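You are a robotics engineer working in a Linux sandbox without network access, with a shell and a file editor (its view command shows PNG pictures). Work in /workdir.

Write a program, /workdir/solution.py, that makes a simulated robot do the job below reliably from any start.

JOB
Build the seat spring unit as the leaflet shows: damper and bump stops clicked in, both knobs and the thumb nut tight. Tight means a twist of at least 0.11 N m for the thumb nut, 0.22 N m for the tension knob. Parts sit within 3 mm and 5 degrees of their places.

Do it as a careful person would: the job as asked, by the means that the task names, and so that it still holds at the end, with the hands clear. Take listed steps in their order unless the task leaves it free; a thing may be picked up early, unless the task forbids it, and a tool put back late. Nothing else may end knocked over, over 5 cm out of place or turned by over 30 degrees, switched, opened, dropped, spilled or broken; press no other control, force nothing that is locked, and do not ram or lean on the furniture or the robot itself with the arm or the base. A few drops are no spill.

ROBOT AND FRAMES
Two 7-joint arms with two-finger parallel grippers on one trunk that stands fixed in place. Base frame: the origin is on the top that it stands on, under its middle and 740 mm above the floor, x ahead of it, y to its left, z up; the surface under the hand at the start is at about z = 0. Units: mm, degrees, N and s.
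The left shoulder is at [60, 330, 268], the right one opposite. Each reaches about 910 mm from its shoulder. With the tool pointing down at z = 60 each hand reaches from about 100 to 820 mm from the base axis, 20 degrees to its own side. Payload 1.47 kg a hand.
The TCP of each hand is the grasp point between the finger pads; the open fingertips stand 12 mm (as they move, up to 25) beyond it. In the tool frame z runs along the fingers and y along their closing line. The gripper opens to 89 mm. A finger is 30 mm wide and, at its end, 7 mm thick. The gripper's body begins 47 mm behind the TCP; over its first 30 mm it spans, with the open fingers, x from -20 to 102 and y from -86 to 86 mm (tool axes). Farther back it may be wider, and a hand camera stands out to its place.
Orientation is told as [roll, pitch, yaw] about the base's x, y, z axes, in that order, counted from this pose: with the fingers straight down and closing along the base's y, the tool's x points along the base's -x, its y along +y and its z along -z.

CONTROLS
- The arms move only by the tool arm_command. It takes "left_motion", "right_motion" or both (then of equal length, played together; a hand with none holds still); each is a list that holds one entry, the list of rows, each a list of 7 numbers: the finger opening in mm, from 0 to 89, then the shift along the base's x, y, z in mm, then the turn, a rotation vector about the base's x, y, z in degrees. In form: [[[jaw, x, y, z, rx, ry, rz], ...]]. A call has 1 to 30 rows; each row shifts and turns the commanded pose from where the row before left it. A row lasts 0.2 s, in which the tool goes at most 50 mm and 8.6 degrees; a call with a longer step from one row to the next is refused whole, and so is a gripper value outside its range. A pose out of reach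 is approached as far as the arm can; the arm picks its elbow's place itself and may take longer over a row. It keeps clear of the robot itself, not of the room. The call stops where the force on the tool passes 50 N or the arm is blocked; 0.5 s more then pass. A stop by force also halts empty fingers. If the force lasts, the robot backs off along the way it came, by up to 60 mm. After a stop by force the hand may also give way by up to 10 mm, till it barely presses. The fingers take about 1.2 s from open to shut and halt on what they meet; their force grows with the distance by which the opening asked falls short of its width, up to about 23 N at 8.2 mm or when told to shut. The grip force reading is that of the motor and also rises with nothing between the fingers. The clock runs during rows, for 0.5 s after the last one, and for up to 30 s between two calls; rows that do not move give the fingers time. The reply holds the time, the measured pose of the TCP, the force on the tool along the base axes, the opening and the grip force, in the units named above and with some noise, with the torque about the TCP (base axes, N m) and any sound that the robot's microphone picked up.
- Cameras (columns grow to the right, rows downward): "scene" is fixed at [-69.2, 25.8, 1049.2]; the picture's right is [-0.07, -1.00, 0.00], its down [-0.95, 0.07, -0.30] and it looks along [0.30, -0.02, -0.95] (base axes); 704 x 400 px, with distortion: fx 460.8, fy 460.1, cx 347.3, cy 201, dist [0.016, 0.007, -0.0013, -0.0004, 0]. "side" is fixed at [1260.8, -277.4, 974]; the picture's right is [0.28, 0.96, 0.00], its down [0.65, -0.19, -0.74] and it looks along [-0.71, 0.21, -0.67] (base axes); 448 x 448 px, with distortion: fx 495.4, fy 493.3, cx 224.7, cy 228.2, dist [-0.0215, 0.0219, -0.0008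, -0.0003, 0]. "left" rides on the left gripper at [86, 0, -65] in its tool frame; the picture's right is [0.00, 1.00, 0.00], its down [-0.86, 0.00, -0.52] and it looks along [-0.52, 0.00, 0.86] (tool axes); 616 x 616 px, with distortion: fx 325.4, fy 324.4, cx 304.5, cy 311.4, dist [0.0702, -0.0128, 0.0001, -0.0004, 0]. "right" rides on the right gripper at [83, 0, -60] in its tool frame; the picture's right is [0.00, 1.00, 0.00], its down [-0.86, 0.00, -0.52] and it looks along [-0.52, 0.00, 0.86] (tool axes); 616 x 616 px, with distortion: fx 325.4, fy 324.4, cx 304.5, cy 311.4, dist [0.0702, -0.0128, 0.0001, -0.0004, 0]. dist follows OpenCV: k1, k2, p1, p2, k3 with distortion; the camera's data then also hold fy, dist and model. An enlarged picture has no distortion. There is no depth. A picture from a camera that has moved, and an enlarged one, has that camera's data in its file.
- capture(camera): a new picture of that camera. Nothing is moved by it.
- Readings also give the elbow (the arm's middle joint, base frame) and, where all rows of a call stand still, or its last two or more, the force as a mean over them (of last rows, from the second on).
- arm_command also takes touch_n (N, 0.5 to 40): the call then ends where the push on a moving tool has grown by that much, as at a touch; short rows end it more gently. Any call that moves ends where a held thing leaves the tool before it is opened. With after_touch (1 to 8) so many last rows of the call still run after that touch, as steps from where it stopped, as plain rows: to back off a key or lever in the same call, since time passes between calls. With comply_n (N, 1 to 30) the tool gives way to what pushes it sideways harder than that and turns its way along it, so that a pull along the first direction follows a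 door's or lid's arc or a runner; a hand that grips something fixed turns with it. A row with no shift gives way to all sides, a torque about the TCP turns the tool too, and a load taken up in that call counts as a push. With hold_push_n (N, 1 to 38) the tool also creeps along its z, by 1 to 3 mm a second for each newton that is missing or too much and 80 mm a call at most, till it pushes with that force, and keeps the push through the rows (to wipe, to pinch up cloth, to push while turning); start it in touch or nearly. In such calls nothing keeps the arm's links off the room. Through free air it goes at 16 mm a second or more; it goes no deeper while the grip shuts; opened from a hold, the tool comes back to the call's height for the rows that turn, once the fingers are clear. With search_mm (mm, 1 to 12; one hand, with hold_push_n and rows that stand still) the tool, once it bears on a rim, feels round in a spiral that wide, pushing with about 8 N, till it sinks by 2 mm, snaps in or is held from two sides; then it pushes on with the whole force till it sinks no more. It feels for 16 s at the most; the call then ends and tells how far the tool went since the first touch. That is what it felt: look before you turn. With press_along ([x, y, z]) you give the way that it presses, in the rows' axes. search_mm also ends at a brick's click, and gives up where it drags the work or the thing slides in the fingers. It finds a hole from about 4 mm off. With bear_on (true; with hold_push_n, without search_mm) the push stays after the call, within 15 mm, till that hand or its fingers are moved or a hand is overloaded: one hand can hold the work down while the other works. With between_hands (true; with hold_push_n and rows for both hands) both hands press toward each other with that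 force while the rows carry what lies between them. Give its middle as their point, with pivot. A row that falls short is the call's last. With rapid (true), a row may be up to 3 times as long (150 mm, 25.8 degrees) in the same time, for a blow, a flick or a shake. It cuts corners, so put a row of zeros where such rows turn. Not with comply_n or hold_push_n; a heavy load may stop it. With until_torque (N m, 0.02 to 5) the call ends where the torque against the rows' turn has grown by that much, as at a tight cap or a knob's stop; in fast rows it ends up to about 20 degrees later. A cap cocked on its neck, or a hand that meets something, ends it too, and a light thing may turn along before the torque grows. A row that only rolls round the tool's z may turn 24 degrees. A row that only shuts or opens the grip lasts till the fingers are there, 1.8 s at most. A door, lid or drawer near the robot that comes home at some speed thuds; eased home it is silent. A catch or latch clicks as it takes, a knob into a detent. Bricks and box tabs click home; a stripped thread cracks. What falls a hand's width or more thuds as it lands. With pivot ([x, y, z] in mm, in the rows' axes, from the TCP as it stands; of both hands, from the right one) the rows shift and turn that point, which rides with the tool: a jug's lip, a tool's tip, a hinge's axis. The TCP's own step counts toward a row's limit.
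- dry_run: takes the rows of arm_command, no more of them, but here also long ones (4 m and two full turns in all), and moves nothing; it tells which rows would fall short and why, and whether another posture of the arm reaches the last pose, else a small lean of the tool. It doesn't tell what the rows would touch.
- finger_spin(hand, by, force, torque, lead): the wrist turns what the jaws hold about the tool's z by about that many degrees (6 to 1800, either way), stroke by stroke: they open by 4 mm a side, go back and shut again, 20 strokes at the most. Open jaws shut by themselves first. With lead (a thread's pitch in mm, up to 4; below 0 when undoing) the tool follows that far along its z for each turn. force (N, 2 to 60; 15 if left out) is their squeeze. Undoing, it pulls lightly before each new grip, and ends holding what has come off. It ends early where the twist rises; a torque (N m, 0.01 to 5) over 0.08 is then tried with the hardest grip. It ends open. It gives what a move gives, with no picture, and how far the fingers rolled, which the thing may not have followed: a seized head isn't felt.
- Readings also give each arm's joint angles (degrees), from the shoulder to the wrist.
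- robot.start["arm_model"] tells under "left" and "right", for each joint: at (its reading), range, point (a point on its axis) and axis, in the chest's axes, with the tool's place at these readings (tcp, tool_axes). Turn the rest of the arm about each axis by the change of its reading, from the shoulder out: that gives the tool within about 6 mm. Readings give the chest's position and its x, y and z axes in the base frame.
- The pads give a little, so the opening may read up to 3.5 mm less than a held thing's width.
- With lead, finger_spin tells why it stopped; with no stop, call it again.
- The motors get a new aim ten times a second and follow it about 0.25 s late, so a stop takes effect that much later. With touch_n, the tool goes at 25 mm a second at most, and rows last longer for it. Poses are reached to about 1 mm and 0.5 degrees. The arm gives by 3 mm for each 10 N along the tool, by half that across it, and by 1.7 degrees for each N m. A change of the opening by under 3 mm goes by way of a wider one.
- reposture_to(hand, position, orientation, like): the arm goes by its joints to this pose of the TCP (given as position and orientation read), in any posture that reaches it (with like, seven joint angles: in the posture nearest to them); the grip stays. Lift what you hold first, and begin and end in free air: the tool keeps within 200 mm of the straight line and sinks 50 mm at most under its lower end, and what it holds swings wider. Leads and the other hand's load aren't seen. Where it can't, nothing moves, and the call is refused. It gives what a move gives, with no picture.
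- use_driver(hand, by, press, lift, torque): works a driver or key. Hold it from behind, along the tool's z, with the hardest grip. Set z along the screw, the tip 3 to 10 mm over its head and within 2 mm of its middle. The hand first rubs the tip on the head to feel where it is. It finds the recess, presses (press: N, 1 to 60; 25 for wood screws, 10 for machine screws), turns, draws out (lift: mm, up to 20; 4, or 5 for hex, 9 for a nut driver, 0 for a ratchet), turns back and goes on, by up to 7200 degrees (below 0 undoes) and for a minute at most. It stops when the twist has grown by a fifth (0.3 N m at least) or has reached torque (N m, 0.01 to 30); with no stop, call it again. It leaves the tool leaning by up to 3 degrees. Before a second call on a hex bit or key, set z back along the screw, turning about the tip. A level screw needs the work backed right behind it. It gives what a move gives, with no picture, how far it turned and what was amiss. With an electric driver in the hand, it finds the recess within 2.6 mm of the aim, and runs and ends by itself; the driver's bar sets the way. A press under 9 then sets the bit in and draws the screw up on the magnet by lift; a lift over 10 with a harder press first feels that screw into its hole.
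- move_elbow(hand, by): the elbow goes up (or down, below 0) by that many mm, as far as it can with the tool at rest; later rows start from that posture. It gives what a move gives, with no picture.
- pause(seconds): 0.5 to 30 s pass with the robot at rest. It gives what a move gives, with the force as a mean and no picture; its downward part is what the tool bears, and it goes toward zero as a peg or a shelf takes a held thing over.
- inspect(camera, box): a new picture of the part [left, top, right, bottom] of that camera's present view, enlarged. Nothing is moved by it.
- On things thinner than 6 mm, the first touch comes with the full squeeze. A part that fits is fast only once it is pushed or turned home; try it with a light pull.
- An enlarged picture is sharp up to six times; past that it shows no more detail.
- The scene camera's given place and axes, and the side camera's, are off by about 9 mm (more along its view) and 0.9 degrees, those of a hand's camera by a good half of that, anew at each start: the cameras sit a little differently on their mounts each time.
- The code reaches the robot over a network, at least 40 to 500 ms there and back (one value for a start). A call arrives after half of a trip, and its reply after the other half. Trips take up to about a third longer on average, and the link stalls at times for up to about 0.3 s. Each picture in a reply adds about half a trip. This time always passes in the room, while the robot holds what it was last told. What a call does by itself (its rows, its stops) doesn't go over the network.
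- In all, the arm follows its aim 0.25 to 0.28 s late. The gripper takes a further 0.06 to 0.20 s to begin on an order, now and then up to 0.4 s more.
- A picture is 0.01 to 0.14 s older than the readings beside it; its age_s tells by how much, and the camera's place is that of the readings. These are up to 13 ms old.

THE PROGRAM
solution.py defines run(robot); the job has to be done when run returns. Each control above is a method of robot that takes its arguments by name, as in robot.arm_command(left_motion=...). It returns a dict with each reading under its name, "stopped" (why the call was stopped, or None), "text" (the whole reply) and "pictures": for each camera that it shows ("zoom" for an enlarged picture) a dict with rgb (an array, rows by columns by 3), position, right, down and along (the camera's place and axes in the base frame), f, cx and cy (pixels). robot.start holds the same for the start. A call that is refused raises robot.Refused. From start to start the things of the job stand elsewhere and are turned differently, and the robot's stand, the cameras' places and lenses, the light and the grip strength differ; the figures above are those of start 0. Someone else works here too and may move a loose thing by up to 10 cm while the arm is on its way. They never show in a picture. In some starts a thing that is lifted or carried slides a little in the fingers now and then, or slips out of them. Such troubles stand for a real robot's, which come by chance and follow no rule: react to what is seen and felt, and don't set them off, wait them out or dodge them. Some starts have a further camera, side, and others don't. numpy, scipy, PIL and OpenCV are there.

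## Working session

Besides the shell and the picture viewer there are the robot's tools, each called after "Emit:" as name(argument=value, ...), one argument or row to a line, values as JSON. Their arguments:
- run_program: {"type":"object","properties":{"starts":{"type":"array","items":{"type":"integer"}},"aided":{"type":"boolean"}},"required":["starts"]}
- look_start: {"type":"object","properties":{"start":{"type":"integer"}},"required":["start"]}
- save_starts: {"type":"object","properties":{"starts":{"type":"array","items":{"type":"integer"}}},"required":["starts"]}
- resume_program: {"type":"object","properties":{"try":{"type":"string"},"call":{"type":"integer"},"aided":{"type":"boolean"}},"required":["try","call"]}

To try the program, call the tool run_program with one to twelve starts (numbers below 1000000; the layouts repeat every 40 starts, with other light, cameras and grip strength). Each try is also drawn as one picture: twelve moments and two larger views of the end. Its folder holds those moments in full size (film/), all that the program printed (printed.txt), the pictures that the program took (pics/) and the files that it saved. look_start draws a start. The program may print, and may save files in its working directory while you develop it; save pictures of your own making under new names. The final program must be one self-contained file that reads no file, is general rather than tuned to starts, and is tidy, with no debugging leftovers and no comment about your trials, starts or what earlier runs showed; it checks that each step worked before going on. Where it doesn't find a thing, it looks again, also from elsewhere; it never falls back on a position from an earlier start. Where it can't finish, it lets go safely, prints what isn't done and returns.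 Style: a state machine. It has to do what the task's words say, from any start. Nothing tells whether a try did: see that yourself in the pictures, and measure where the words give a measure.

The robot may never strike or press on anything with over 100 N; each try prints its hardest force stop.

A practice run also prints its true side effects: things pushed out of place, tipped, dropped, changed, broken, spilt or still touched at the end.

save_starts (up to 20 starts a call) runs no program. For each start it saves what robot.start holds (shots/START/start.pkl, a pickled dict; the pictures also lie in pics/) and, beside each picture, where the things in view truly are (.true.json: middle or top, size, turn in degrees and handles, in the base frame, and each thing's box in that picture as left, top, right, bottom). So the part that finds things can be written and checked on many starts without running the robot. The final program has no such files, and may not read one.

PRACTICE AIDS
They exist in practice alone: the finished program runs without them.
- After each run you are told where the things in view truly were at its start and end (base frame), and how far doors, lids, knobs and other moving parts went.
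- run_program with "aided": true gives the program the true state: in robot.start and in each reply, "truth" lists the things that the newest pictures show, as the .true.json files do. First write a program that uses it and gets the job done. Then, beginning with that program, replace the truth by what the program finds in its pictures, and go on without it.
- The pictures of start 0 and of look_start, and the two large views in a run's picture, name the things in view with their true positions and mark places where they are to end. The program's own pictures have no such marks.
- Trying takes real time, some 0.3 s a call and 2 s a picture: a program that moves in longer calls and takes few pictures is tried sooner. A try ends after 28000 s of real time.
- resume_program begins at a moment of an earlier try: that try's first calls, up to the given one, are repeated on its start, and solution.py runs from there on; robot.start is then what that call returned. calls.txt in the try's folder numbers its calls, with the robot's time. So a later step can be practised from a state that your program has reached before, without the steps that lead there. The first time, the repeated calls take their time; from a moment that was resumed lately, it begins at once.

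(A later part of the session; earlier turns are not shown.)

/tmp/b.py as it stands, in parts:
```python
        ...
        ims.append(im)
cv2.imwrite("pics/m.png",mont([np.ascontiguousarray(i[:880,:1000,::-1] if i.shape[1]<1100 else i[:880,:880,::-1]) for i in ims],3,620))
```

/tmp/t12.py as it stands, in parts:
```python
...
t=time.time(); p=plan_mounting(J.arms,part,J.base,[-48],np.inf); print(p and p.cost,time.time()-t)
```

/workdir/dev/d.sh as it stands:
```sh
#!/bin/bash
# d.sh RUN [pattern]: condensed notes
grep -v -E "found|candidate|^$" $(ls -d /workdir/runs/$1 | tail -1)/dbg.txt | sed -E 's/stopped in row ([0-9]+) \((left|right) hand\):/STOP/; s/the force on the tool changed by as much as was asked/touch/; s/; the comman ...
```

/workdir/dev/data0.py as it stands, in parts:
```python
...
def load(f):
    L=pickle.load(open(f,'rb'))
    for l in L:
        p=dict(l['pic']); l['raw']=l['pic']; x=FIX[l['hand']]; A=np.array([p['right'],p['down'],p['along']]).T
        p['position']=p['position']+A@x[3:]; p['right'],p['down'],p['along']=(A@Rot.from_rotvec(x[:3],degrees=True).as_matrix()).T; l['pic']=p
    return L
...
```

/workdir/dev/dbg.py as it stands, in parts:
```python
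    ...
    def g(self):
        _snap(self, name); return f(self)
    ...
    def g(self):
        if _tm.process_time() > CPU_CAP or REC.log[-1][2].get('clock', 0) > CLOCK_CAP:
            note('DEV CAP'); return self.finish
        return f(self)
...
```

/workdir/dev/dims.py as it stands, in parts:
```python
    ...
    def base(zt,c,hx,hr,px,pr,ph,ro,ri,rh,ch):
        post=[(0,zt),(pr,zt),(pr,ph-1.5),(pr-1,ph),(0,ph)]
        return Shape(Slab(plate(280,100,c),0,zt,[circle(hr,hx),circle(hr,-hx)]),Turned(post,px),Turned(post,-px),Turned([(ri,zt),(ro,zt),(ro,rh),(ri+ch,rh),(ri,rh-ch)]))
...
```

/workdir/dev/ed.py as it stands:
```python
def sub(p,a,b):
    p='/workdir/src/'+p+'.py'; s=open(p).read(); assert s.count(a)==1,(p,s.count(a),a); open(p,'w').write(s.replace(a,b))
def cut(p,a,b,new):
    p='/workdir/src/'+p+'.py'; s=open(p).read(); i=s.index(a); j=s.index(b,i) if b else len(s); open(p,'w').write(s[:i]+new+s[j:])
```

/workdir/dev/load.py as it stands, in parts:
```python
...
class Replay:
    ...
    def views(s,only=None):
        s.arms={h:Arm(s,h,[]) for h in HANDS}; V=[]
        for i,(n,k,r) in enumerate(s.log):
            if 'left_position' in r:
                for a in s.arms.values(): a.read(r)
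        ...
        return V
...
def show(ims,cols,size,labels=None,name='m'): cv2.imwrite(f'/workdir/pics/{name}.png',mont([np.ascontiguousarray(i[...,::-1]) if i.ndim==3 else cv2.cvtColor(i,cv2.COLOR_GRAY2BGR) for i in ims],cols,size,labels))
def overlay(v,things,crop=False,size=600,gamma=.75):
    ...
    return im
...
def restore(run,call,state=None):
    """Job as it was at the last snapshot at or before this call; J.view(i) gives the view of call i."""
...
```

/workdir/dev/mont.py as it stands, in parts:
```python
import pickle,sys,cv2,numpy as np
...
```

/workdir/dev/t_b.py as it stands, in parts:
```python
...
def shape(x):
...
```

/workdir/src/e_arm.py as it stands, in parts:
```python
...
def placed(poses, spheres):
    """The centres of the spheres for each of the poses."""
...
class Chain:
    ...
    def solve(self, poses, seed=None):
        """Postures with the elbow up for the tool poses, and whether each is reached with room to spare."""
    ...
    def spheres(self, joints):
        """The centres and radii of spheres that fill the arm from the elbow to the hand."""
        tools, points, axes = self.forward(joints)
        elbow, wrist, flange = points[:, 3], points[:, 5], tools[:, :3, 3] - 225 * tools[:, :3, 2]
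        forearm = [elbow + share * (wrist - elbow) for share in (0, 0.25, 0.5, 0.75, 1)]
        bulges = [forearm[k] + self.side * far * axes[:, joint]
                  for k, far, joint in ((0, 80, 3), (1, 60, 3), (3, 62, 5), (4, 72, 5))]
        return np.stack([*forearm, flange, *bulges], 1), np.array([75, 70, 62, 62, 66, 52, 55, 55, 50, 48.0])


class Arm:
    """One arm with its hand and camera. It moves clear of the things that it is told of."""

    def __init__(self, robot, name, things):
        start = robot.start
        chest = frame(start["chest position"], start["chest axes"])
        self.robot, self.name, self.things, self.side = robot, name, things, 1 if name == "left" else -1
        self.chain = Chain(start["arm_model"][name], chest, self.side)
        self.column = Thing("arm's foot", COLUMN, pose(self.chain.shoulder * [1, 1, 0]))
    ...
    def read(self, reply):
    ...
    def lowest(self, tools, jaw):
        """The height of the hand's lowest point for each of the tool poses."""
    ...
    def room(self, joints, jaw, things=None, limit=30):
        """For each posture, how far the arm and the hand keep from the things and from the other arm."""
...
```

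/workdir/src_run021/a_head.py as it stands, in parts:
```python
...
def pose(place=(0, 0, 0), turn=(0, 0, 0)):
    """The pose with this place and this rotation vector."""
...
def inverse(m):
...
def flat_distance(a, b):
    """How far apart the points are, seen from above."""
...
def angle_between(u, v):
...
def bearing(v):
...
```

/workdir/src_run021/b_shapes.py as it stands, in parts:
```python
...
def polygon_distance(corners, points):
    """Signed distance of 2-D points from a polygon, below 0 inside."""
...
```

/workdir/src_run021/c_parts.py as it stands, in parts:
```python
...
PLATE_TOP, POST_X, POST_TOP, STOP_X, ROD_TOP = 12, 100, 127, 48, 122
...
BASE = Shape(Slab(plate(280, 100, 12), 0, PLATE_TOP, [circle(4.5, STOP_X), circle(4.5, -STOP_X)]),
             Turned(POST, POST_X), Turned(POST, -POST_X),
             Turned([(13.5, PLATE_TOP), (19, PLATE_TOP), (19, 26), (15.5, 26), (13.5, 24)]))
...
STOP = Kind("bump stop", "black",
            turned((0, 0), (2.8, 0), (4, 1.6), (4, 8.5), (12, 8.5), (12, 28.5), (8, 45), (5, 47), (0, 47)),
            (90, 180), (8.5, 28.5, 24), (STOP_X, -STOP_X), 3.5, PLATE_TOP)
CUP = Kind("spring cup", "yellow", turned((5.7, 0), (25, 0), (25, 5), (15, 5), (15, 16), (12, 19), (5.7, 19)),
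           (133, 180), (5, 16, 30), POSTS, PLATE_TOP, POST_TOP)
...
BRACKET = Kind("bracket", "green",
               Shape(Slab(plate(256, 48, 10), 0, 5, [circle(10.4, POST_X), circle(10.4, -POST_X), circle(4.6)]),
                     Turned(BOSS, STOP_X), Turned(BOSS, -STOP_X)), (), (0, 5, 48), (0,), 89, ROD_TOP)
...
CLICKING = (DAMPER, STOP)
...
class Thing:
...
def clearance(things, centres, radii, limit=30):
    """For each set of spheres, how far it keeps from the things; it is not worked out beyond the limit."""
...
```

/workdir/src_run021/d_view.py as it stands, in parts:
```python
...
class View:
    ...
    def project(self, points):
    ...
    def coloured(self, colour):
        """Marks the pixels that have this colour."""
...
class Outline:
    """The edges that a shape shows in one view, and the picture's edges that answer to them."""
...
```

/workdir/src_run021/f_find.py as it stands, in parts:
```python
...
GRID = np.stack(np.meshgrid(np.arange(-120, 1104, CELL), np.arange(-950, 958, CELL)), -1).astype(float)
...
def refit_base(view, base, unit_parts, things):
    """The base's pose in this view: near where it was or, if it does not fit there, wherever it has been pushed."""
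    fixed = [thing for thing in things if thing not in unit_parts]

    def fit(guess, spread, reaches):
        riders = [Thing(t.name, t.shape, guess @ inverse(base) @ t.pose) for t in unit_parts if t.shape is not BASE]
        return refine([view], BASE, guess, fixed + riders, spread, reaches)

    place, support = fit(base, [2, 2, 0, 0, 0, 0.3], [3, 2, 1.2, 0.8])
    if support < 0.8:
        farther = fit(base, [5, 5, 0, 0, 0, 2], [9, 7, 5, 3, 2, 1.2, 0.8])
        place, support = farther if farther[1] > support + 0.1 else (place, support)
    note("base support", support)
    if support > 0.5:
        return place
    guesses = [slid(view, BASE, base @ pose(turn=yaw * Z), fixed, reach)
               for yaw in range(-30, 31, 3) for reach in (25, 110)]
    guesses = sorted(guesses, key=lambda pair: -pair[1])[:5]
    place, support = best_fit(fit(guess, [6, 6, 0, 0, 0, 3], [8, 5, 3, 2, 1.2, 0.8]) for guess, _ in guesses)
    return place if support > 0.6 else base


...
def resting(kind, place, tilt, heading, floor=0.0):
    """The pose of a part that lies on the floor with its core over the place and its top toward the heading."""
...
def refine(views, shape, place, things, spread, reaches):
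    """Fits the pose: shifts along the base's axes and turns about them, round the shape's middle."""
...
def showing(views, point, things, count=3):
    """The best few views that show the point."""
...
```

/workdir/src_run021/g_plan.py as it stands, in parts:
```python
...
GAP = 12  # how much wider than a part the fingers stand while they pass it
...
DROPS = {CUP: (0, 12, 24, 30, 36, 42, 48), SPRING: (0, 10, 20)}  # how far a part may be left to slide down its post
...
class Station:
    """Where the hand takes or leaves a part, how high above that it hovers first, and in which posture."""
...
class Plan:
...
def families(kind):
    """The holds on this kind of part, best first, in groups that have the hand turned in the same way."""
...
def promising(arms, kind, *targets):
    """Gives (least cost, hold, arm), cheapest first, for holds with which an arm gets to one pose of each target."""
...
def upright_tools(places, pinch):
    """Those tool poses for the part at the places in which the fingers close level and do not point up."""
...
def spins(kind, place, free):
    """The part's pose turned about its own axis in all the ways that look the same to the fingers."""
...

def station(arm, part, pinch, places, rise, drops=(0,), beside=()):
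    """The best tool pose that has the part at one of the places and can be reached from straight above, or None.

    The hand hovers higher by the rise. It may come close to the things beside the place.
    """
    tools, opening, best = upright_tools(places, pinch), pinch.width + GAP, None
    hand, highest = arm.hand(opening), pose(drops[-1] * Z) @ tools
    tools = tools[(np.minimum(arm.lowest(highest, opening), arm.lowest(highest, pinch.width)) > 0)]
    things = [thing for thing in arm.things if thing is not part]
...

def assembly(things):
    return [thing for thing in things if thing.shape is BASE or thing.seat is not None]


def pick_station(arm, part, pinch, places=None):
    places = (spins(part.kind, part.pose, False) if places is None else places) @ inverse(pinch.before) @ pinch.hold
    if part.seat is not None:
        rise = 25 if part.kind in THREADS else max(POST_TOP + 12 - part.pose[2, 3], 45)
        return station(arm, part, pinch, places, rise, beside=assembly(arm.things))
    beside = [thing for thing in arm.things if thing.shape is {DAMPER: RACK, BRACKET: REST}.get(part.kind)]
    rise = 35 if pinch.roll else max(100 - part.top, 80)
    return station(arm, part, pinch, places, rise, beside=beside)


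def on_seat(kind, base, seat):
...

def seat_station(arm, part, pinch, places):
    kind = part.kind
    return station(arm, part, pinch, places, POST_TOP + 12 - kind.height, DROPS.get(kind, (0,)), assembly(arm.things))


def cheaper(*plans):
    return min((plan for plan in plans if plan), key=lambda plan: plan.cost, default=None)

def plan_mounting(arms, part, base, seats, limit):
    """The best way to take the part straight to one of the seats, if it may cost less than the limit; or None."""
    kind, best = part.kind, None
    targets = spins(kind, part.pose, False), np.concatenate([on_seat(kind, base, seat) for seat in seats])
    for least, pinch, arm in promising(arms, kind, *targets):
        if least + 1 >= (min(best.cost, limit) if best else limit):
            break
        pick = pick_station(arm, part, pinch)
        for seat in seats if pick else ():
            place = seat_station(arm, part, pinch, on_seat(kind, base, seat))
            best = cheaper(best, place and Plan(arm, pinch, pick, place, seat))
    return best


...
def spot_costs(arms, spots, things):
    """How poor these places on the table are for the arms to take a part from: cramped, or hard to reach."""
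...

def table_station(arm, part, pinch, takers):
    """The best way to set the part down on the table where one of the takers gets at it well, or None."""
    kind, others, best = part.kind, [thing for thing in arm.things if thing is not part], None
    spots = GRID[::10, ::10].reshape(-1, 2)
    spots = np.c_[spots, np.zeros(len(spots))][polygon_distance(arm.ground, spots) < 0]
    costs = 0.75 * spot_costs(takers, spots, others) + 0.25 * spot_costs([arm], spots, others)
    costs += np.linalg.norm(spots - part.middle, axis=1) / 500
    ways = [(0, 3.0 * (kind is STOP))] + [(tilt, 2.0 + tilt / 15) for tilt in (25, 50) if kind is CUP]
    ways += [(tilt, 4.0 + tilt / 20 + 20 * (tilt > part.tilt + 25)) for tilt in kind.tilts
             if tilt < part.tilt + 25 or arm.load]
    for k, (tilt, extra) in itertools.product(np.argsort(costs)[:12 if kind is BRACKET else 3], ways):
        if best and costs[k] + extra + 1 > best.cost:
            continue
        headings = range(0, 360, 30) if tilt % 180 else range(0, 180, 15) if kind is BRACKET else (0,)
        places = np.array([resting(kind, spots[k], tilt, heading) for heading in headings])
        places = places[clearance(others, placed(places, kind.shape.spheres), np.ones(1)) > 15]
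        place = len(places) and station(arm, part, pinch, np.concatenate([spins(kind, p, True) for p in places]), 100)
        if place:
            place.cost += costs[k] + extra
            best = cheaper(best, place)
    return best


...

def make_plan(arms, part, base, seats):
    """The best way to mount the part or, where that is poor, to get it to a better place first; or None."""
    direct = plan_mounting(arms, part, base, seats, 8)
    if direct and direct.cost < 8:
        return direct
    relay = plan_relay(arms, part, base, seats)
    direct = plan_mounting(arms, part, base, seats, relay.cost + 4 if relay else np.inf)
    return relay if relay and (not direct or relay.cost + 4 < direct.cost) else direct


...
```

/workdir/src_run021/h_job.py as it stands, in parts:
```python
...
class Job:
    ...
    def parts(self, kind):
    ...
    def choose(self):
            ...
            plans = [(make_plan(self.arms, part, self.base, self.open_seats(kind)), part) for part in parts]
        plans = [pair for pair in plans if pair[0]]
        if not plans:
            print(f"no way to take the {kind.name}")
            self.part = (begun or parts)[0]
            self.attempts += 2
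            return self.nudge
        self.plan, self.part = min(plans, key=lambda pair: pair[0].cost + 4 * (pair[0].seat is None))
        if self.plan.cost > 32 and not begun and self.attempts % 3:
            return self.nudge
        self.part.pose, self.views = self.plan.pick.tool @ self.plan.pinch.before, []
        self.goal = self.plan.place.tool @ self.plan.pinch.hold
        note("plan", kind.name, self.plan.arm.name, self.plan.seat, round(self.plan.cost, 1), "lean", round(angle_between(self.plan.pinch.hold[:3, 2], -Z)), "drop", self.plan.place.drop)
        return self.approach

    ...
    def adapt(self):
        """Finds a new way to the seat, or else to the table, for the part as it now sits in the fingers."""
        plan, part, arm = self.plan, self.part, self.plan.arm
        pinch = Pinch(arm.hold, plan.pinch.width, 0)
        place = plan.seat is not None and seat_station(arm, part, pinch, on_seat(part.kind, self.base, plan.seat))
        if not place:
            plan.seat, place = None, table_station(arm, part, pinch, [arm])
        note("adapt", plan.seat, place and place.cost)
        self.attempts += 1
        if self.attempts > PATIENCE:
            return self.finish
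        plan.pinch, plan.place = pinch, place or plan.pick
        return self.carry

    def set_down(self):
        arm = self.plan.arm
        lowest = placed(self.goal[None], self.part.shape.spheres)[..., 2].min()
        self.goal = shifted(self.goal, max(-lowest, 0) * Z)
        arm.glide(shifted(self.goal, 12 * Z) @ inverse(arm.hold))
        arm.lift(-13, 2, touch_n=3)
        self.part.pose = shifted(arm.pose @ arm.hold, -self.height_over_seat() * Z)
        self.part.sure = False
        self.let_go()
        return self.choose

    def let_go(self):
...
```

View /workdir/pics/m.png

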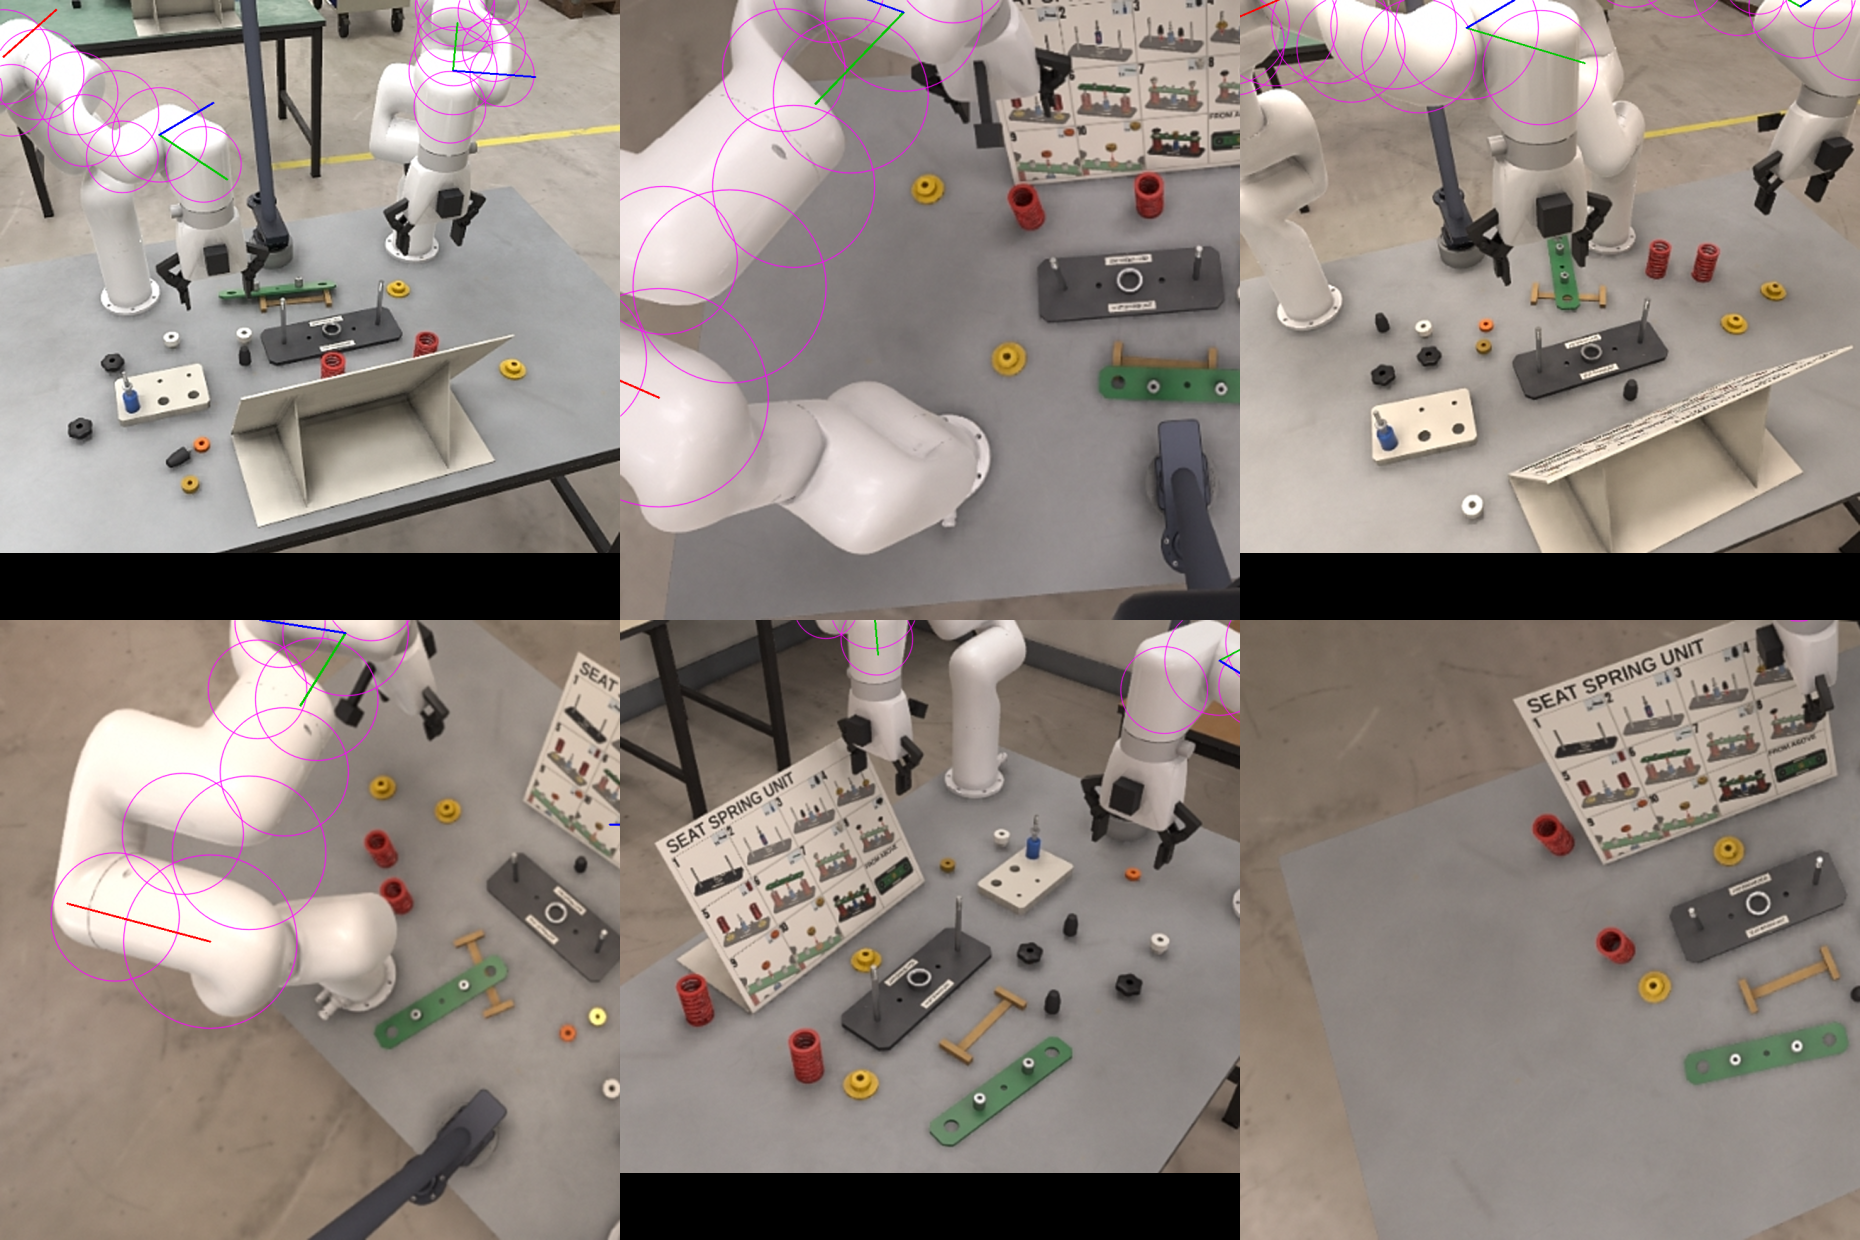

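```bash
cd /workdir; export OMP_NUM_THREADS=1; cat > /tmp/e.py <<'E'
exec(open('dev/ed.py').read())
cut('e_arm','''        forearm = [elbow + share''','''class Arm:''','''        forearm = [elbow + share * (wrist - elbow) for share in (0, 0.25, 0.5, 0.75, 1)]
        out, back, aside = self.side * axes[:, 3:6].transpose(1, 0, 2)
        bends = [elbow + 85 * out, wrist + 265 * back + 85 * out, wrist + 85 * back + 62 * aside, wrist + 72 * aside]
        return np.stack([*forearm, flange, *bends], 1), np.array([75, 70, 62, 62, 66, 52, 52, 52, 48, 48.0])


''')
E
python /tmp/e.py;  sed -i 's/,3,620))/,2,620))/' /tmp/b.py; python /tmp/b.py 0 3 2>&1 | tail -3
cat > /tmp/c.py <<'E'
exec(open('dev/load.py').read())
log=pickle.load(open('runs/021_start119/log.pkl','rb'))
J=restore('021_start119',176,'nudge')
L=[t for t in J.things if t.name=='leaflet'][0]
a=J.arms[1]
for i in (156,178,179,180,181):
    r=log[i][2]
    q=np.radians(r['right_joint angles'])[None]; c,g=a.chain.spheres(q)
    print(i,[round(float(clearance([L],c[:,k:k+1],g[k:k+1],200)[0])) for k in range(10)])
E
python /tmp/c.py
```

```text
156 [54, 54, 57, 53, 44, 48, 17, 38, 14, -9]
178 [67, 75, 86, 90, 90, 83, 34, 75, 54, 39]
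179 [28, 34, 44, 46, 44, 27, -29, -5, 11, -3]
180 [14, 20, 30, 31, 29, 13, -42, -20, -5, -20]
181 [36, 45, 57, 61, 61, 42, -21, 3, 26, 15]
```

View /workdir/pics/m.png

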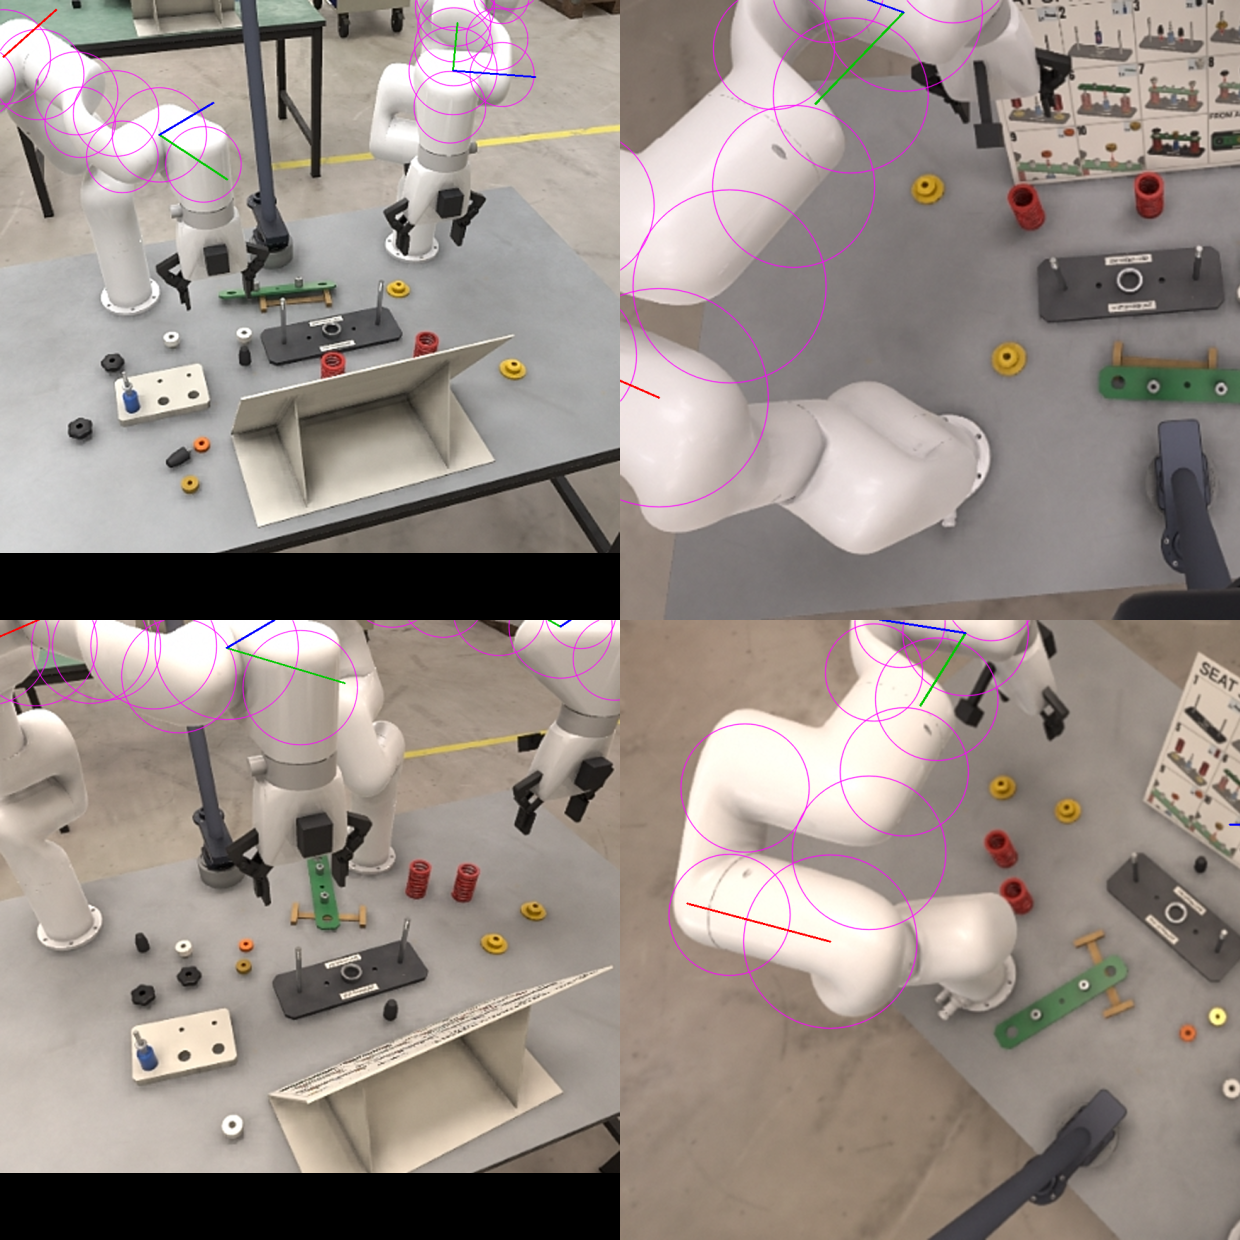

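```bash
cd /workdir; export OMP_NUM_THREADS=1; cat > /tmp/e.py <<'E'
exec(open('dev/ed.py').read())
sub('e_arm','wrist + 85 * back + 62 * aside, wrist + 72 * aside]','wrist + 85 * back + 55 * aside, wrist + 68 * aside]')
sub('e_arm','52, 52, 52, 48, 48.0]','52, 52, 52, 40, 40.0]')
cut('f_find','''    def fit(guess, spread, reaches):
        riders''','''    place, support = fit(base, [2, 2, 0''','''    def screens(guess):
        return fixed + [Thing(t.name, t.shape, guess @ inverse(base) @ t.pose) for t in unit_parts if t.shape is not BASE]

    def fit(guess, spread, reaches):
        return refine([view], BASE, guess, screens(guess), spread, reaches)

    def seen(guess):
        return Outline(view, BASE, guess, screens(guess)).share_seen

    if seen(base) < 0.06:
        return base
''')
sub('f_find','''    if support > 0.5:
        return place
    guesses''','''    if support > 0.5:
        return place
    if seen(base) < 0.2:
        return base
    guesses''')
sub('f_find','''    return place if support > 0.6 else base''','''    return place if support > 0.65 and seen(place) > 0.2 and flat_distance(place[:3, 3], base[:3, 3]) < 120 else base''')
E
python /tmp/e.py; cat /tmp/t12.py; bash dev/d.sh 021_start83 200 | awk -F'[[ ]' '$2>=95' | head -50
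```

```text
import sys; sys.path.insert(0,'/workdir/dev')
from load import *
J=restore('021_start83',187,'choose'); part=[p for p in J.parts(STOP) if not p.home][0]; print(part.middle,part.tilt)
rows={}
for g in families(STOP):
    for pinch in g:
        lean=round(bearing([-pinch.hold[2,2],pinch.hold[0,2]]))
        for arm in J.arms:
            pk=pick_station(arm,part,pinch); st=seat_station(arm,part,pinch,on_seat(STOP,J.base,-48))
            r=rows.setdefault((lean,arm.name[0]),[0,0,0,99,99]); r[0]+=1; r[1]+=bool(pk); r[2]+=bool(st)
            if pk: r[3]=min(r[3],round(pinch.cost+pk.cost,1))
            if st: r[4]=min(r[4],round(pinch.cost+st.cost,1))
for k in sorted(rows):
    if abs(k[0])>=24: print(k,[float(x) for x in rows[k]],end=' | ' if k[1]=='l' else '\n')
t=time.time(); p=plan_mounting(J.arms,part,J.base,[-48],np.inf); print(p and p.cost,time.time()-t)
[96 198s] again [('bump stop', array([416.6, 186.3, 35.5]), 0)]
[96 198s] missing [] 2
[100 205s] look_over bump stop [415.7 186.1 35.5] 0 -28 0.75
[100 205s] plan bump stop left 48 1.4 lean 0 drop 0
[103 234s] seen [416.2 185.9 12.] [0.4 -0.2 -0.] 0 0.79
[108 243s] gripped 23.6 [-0.1 -1.1 0.6]
[112 249s] held [-0.1 0. -0.5] [-0.8 -0.2 -0.] 0.94 23.6
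[113 249s] base support 0.9
[113 249s] base [0.1 0.5 0.] 0.05
[117 255s] over [1.2 -1. 15.] [-0.1 -0. -0.1]
[118 257s] down [1.1 -2.2 8.3] [0.3 1.2 0.8] True False
[119 258s] down [1.1 -2.2 8.4] [-0.5 0.9 0.9] True False
[120 262s] searched [-0.5 -0.7 0.1] [1. -1.1 -0.6] STOP it sank and bears again, or is held from two sides
[121 263s] down [-0.4 -0.7 0.1] [-1.5 -0.6 2.2] False True
[124 266s] check [-0.4 -0.2 0.] 0.82
[124 266s] plan bump stop right -48 7.2 lean 16 drop 0
[130 292s] seen [175.5 -198.7 -0.] [0.5 -0.1 -0.] 0 0.94
[134 300s] gripped 0.0 [0.1 0.1 0.3]
[134 300s] TROUBLE pick the fingers did not close on the bump stop as they should
[140 309s] again [('bump stop', array([216.2, -227.5, 12.]), 90)]
[140 309s] missing [] 1
[144 316s] look_over bump stop [216. -227. 12.] 90 145 0.8
[144 316s] plan bump stop right None 16.8 lean 120 drop 0
[150 344s] seen [234.6 -240.6 12.] [-0.6 0. -0.] 90 0.76
[153 350s] gripped 23.1 [0.7 -0.1 0.1]
[156 354s] held [-0.5 0.4 1.5] [0.1 3.4 0.1] 0.95 23.1
[165 369s] look_over bump stop [153. 11. 11.7] 92 -150 0.61
[165 369s] plan bump stop right None 15.3 lean 120 drop 0
[170 391s] seen [172.5 22.7 12.5] [-0.9 -0.1 -0.] 92 0.75
[175 399s] gripped 23.3 [-0.1 -1. 0.1]
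[178 402s] held [0.3 0.4 0.7] [0.1 -2.4 0.1] 0.93 23.3
[187 415s] look_over bump stop [150.6 9.9 12.2] 92 -150 0.6
[187 415s] plan bump stop right None 15.3 lean 120 drop 0
[190 437s] seen [170.7 22.1 13.2] [-0.2 0.3 -0.] 92 0.71
[195 445s] gripped 23.1 [0. -0.5 0.8]
[198 447s] held [0.3 0.4 1.3] [0.1 -2.5 0.2] 0.94 23.1
[207 461s] look_over bump stop [150.3 10.2 12.] 90 -150 0.7
[207 461s] plan bump stop right None 15.3 lean 120 drop 0
[212 483s] seen [170.4 22. 12.] [-0.2 0. -0.] 90 0.76
[216 490s] gripped 23.2 [-0.3 0.2 0.]
[219 492s] held [-0.1 0.6 0.1] [0.4 -0.3 0.7] 0.94 23.2
[228 506s] look_over bump stop [150.8 10.9 11.9] 92 -150 0.69
[228 506s] plan bump stop right None 15.3 lean 120 drop 0
[233 530s] seen [171.1 22.5 12.8] [0. -0.3 -0.] 92 0.71
[237 537s] gripped 23.2 [-0.1 -0.5 0.]
[240 539s] held [-0. 0.4 1.] [0.2 -2.7 0.4] 0.91 23.2
[249 553s] look_over bump stop [149.3 10.6 12.3] 92 -150 0.64
[249 553s] plan bump stop right None 15.3 lean 120 drop 0
[252 577s] seen [169.6 22.6 13.1] [-0. 0.2 -0.] 92 0.72
[257 585s] gripped 23.3 [-0.8 0.4 0.8]
```

```bash
cd /workdir; export OMP_NUM_THREADS=1; cat > /tmp/e.py <<'E'
exec(open('dev/ed.py').read())
cut('g_plan','def station(arm','def assembly(things)','''def stations(arm, part, pinch, places, rise, drops=(0,), beside=()):
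    """The tool poses that have the part at one of the places and can be reached from straight above.

    The hand hovers higher by the rise. It may come close to the things beside the place.
    """
    tools, opening, found = upright_tools(places, pinch), pinch.width + GAP, []
    hand, highest = arm.hand(opening), pose(drops[-1] * Z) @ tools
    tools = tools[(np.minimum(arm.lowest(highest, opening), arm.lowest(highest, pinch.width)) > 0)]
    things = [thing for thing in arm.things if thing is not part]
    if len(tools):
        tools = tools[clearance(things, placed(pose(drops[-1] * Z) @ tools, hand), hand[:, 3], 1) > 0.8]
    if not len(tools):
        return []
    joints, fine = arm.chain.solve(pose(rise * Z) @ tools)
    tools, joints = tools[fine], joints[fine]
    if not len(tools):
        return []
    lifts = np.unique(np.r_[drops, rise * np.array([0, 0.1, 0.22, 0.36, 0.55, 0.75, 1])])
    ladder = np.concatenate([pose(lift * Z) @ tools for lift in lifts])
    postures, fine = arm.chain.solve(ladder, np.tile(joints, (len(lifts), 1)))
    far = np.where(fine, arm.room(postures, opening, [thing for thing in things if thing not in beside]), -1)
    near = np.minimum(far, arm.room(postures, opening, [thing for thing in things if thing in beside], 8))
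    far, near = far.reshape(len(lifts), -1), near.reshape(len(lifts), -1)
    strain = arm.strain(postures).reshape(len(lifts), -1).max(0)
    for drop in drops:
        free, touching = far[lifts >= drop].min(0), near[lifts >= drop].min(0) < (3 if drop else 0.8)
        cost = strain + 12 / np.maximum(free, 1) + drop / 30
        cost += np.maximum(8 - near[lifts >= drop + 12].min(0, initial=8), 0) / 4
        cost += np.maximum(3 - near[lifts >= drop].min(0), 0) * (2 if part.kind in CLICKING else 0.5)
        found += [Station(tools[k], rise, joints[k], drop, cost[k]) for k in np.flatnonzero(~touching & (free >= 1.5))]
    return found


def cheaper(*options):
    return min((option for option in options if option), key=lambda option: option.cost, default=None)


''')
sub('g_plan','''        return station(arm, part, pinch, places, rise, beside=assembly(arm.things))''','''        return cheaper(*stations(arm, part, pinch, places, rise, beside=assembly(arm.things)))''')
sub('g_plan','''    return station(arm, part, pinch, places, rise, beside=beside)''','''    return cheaper(*stations(arm, part, pinch, places, rise, beside=beside))''')
cut('g_plan','def seat_station(','def plan_mounting','''def seat_station(arm, part, pinch, places):
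    rise, drops = POST_TOP + 12 - part.kind.height, DROPS.get(part.kind, (0,))
    return cheaper(*stations(arm, part, pinch, places, rise, drops, assembly(arm.things)))


''')
cut('g_plan','def table_station(','def make_plan','''def sector(place):
    """In which twelfth of the circle the top of a lying part points."""
    return round(bearing(place[:, 2]) / 30) % 12


def righting_costs(arms, part, places):
    """For each sector, what it costs to take the part up from these places with a hold that can turn it upward."""
    costs, tilt = np.full(12, 25.0), angle_between(places[0, :3, 2], Z)
    for arm, group in itertools.product(arms, families(part.kind)):
        if 28 < tilt - angle_between(group[0].hold[:3, 2], -Z) < 55 and not group[0].roll:
            clear = (pinch for pinch in group if (arm.lowest(upright_tools(places, pinch), pinch.width) > 0).any())
            for pinch in itertools.islice(clear, 1):
                for pick in stations(arm, part, pinch, places, 80):
                    k = sector(pick.tool @ pinch.hold)
                    costs[k] = min(costs[k], pick.cost)
    return costs


class Landing:
    """A way to leave a part on the table: at one spot and with one tilt, but with any heading."""

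    def __init__(self, arms, part, spot, tilt, cost):
        self.arms, self.part, self.spot, self.tilt, self.cost = arms, part, spot, tilt, cost

    @functools.cached_property
    def places(self):
        kind, others = self.part.kind, [thing for thing in self.arms[0].things if thing is not self.part]
        headings = range(0, 360, 30) if self.tilt % 180 else range(0, 180, 15) if kind is BRACKET else (0,)
        places = np.array([resting(kind, self.spot, self.tilt, heading) for heading in headings])
        places = places[clearance(others, placed(places, kind.shape.spheres), np.ones(1)) > 15]
        return np.reshape([spins(kind, place, True) for place in places], (-1, 4, 4))

    @functools.cached_property
    def onward_costs(self):
        lies = self.tilt % 180 and self.tilt in self.part.kind.tilts
        return righting_costs(self.arms, self.part, self.places) if lies else np.zeros(12)


def landings(arm, part, takers):
    """The ways to leave the part on the table where one of the takers gets at it well, the cheapest first."""
    kind, others, found = part.kind, [thing for thing in arm.things if thing is not part], []
    spots = GRID[::10, ::10].reshape(-1, 2)
    spots = np.c_[spots, np.zeros(len(spots))][polygon_distance(arm.ground, spots) < 0]
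    costs = 0.75 * spot_costs(takers, spots, others) + 0.25 * spot_costs([arm], spots, others)
    costs += np.linalg.norm(spots - part.middle, axis=1) / 500
    ways = [(0, 3.0 * (kind is STOP))] + [(tilt, 2.0 + tilt / 15) for tilt in (25, 50) if kind is CUP]
    ways += [(tilt, 3.0 + tilt / 20 + 20 * (tilt > part.tilt + 25)) for tilt in kind.tilts
             if tilt < part.tilt + 25 or arm.load]
    for _ in range(12 if kind is BRACKET else 4):
        k = costs.argmin()
        found += [Landing([arm, arm.other], part, spots[k], tilt, costs[k] + extra) for tilt, extra in ways]
        costs[flat_distance(spots, spots[k]) < (1 if kind is BRACKET else 50)] = np.inf
    return sorted(found, key=lambda landing: landing.cost)


def table_station(arm, part, pinch, ways):
    """The best of these ways to set the part down on the table, or None."""
    best = None
    for landing in ways:
        if best and landing.cost + 1 > best.cost:
            break
        for place in stations(arm, part, pinch, landing.places, 100):
            place.cost += landing.cost + landing.onward_costs[sector(place.tool @ pinch.hold)]
            best = cheaper(best, place)
    return best


def plan_relay(arms, part, base, seats):
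    """The best way to set the part down where, and how, it can be taken for mounting; or None."""
    plain, best = families(part.kind)[0][0], None
    takers = [arm for arm in arms
              if any(seat_station(arm, part, plain, on_seat(part.kind, base, seat)) for seat in seats)] or arms
    ways = {arm: landings(arm, part, takers) for arm in arms}
    for least, pinch, arm in promising(arms, part.kind, spins(part.kind, part.pose, False)):
        if best and least + min(best.place.cost, 5) + 1 > best.cost:
            break
        pick = pick_station(arm, part, pinch)
        place = pick and table_station(arm, part, pinch, ways[arm])
        best = cheaper(best, place and Plan(arm, pinch, pick, place, None))
    return best


''')
sub('h_job','table_station(arm, part, pinch, [arm])','table_station(arm, part, pinch, landings(arm, part, [arm]))')
sub('h_job','''        self.part.sure = False
        self.let_go()''','''        self.part.sure = False
        if self.part.tilt > 60:
            arm.poor_holds.append(self.plan.pinch.hold)
        self.let_go()''')
sub('h_job','if self.plan.cost > 32 and not begun and self.attempts % 3:','if self.plan.cost > 32 and not begun and self.attempts > 7 and self.attempts % 3:')
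E
python /tmp/e.py; cat > /tmp/t.py <<'E'
exec(open('dev/load.py').read())
def desc(p): return f"{p.arm.name[0]} {p.cost:.1f}(t{angle_between(p.pinch.hold[:3,2],-Z):.0f} seat {p.seat})"
for call in (144,187):
    J=restore('021_start83',call,'choose'); part=[p for p in J.parts(STOP) if not p.home][0]
    for i in range(4):
        t=time.time(); p=make_plan(J.arms,part,J.base,[-48]); print(part.middle,round(part.tilt),round(bearing(part.pose[:,2])),p and desc(p),round(time.time()-t))
        if not p or p.seat is not None: break
        part.pose=p.place.tool@p.pinch.hold
E
python /tmp/t.py
```

```text
[ 216. -227.   12.] 90 145 r 16.8(t120 seat None) 15
[480. -20.  12.] 90 -90 r 9.1(t70 seat -48) 8
[150.6   9.9  12.2] 92 -150 r 15.8(t120 seat None) 9
[480. -20.  12.] 90 -90 r 9.1(t70 seat -48) 9
```

```bash
cd /workdir; export OMP_NUM_THREADS=1; (for g in "0 1 2 3 4 5 6 7 8 9 10 11 12 13 14 15 16 17 18 19" ; do nohup python dev/t_plan.py $g > /tmp/plan_a.txt 2>&1 & done) ; grep -v "^$" runs/021_start85/dbg.txt | awk -F'[[ ]' '$2>=290' | sed -E 's/ +/ /g' | cut -c1-150 | head -70
```

```text
[292 583s] seen [ 515.1 -264.9 0. ] [0.5 1. 0. ] 0 0.91
[296 590s] gripped 29.6 [ 0.3 0.5 -1.6]
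[300 594s] held [-0.1 0.1 -0. ] [ 0.1 -0.2 -0. ] 0.96 29.6
[301 594s] base support 0.86
[301 594s] base [ 0.3 0.4 -0. ] 0.01
[302 596s] over [ 0.4 -0. 53.4] [ 0.4 -0.1 -0.1]
[303 599s] down [-0. 0.1 0. ] [-4.8 -0.9 3.7] False False
[306 602s] check [ 0.3 -0. 0.7] 0.91
[306 602s] plan tension knob left 100 1.9 lean 0 drop 0
[312 623s] seen [ 283. -232.6 -0. ] [ 0.3 -0.9 0. ] 0 0.8
[317 633s] gripped 38.8 [-0.7 -0.1 0.2]
[319 636s] TROUBLE carry the part slipped out of the fingers
[325 646s] missing ['tension knob'] 1
[341 686s] candidate tension knob [417.6 43.5 31.6] 0.55
[341 686s] candidate tension knob [415.7 28.2 31.6] 0.61
[341 686s] again [('tension knob', array([415.7, 28.2, 31.6]), 90)]
[341 686s] missing [] 7
[346 726s] look_over tension knob [422.4 7.7 34.4] 98 -169 0.61
[346 726s] plan tension knob right 100 4.9 lean 8 drop 0
[351 766s] seen [ 69.6 -111.9 0. ] [ 0.3 -0.3 0. ] 0 0.83
[354 773s] gripped 38.6 [ 0.8 0.2 -0.4]
[359 782s] held [ 0.3 0.1 -0.3] [ 0.2 1.1 -0. ] 0.95 38.6
[360 782s] base support 0.98
[360 782s] base [0.9 0.4 0. ] 0.37
[361 784s] over [ 0. -0.1 25.5] [ 0. -0.1 0. ]
[362 786s] down [-0.1 -0.6 9.4] [-0.4 -1.7 0.6] False False
[365 789s] check [-0.3 -0.3 -0.5] 0.84
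[365 789s] plan tension knob right 100 1.6 lean 0 drop 0
[370 857s] spin [ 0.3 -0.1 -2.5] ingers rolled: 930.0 | strokes: 6
[371 920s] spin [-0.3 0.1 -5.5] ingers rolled: 900.0 | strokes: 6
[372 958s] spin [ 0.6 -0.3 -7.4] ingers rolled: 310.0 | strokes: 4 | stopped: the twist at the wrist rose to the torque asked for
[375 960s] check [ 0.1 -0.4 -1.3] 0.87
[375 960s] plan tension knob right -100 13.6 lean 60 drop 0
[380 982s] seen [419.2 9.1 36.1] [-14.5 -0.8 -0. ] 98 0.22
[386 990s] candidate tension knob [426.2 67.7 31.6] 0.73
[386 990s] again [('tension knob', array([426.2, 67.7, 31.6]), 90)]
[386 990s] missing [] 2
[391 1022s] look_over failed 0.0
[391 1022s] missing ['tension knob'] 4
[399 1062s] candidate tension knob [ 302.2 -357.6 11.6] 0.66
[399 1062s] candidate tension knob [428.4 -16. 27.2] 0.59
[399 1062s] candidate tension knob [430.6 -12.3 31.6] 0.66
[399 1062s] again [('tension knob', array([430.6, -12.3, 31.6]), 90)]
[399 1062s] missing [] 8
[403 1098s] look_over tension knob [435.2 -19.9 27.2] 52 -145 0.51
[403 1098s] nudge tension knob [435.2 -19.9 27.2] None
[407 1120s] candidate tension knob [435.8 -71.3 31.6] 0.71
[407 1120s] candidate tension knob [410.8 39.2 23.6] 0.68
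[407 1120s] again [('tension knob', array([435.8, -71.3, 31.6]), 90)]
[407 1120s] missing [] 2
[411 1134s] look_over tension knob [445.3 -65.6 31.6] 90 -164 0.61
[411 1134s] nudge tension knob [445.3 -65.6 31.6] None
[415 1160s] candidate tension knob [416.2 38. 31.6] 0.67
[415 1160s] candidate tension knob [444.8 -88.2 31.6] 0.79
[415 1160s] candidate tension knob [430.1 -58.6 23.6] 0.67
[415 1160s] again [('tension knob', array([444.8, -88.2, 31.6]), 90)]
[415 1160s] missing [] 2
[421 1188s] look_over failed 0.0
[423 1197s] candidate tension knob [425.2 33.5 31.6] 0.81
[423 1197s] again [('tension knob', array([425.2, 33.5, 31.6]), 90)]
[423 1197s] missing [] 5
[428 1222s] look_over tension knob [432.9 26.9 31.6] 90 69 0.58
[428 1222s] nudge tension knob [432.9 26.9 31.6] None
[434 1241s] candidate tension knob [414.4 30.5 31.6] 0.7
[434 1241s] candidate tension knob [428.6 -51.9 23.6] 0.65
[434 1241s] candidate tension knob [469.2 -26.7 31.6] 0.79
[434 1241s] candidate tension knob [411.8 33.8 23.6] 0.67
[434 1241s] candidate tension knob [428.6 -52. 23.6] 0.65
[434 1241s] again [('tension knob', array([469.2, -26.7, 31.6]), 90)]
[434 1241s] missing [] 3
```

```bash
cd /workdir; export OMP_NUM_THREADS=1; cat > /tmp/t.py <<'E'
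exec(open('dev/load.py').read())
ims=[];lab=[]
for call,state in ((341,'look_over'),(386,'look_over'),(407,'look_over'),(415,'look_over'),(423,'look_over'),(434,'look_over')):
    J=restore('021_start85',call,state); p=J.part; th=J.others(p)
    vs=showing(J.views,p.middle+[0,0,10],th) or J.views[:1]
    v=vs[0]
    im=overlay(v,[(p.shape,p.pose)],False,616); m=v.coloured('black')
    u=v.project(p.middle).astype(int); a=np.clip(u-110,0,396)
    ims.append(im[a[1]:a[1]+220,a[0]:a[0]+220]); 
    im2=im.copy(); im2[m]=(0,255,255); ims.append(im2[a[1]:a[1]+220,a[0]:a[0]+220]); lab+=[str(call),str(len(vs))]
show(ims,4,400,lab)
E
python /tmp/t.py
```

```text
(no output)
```

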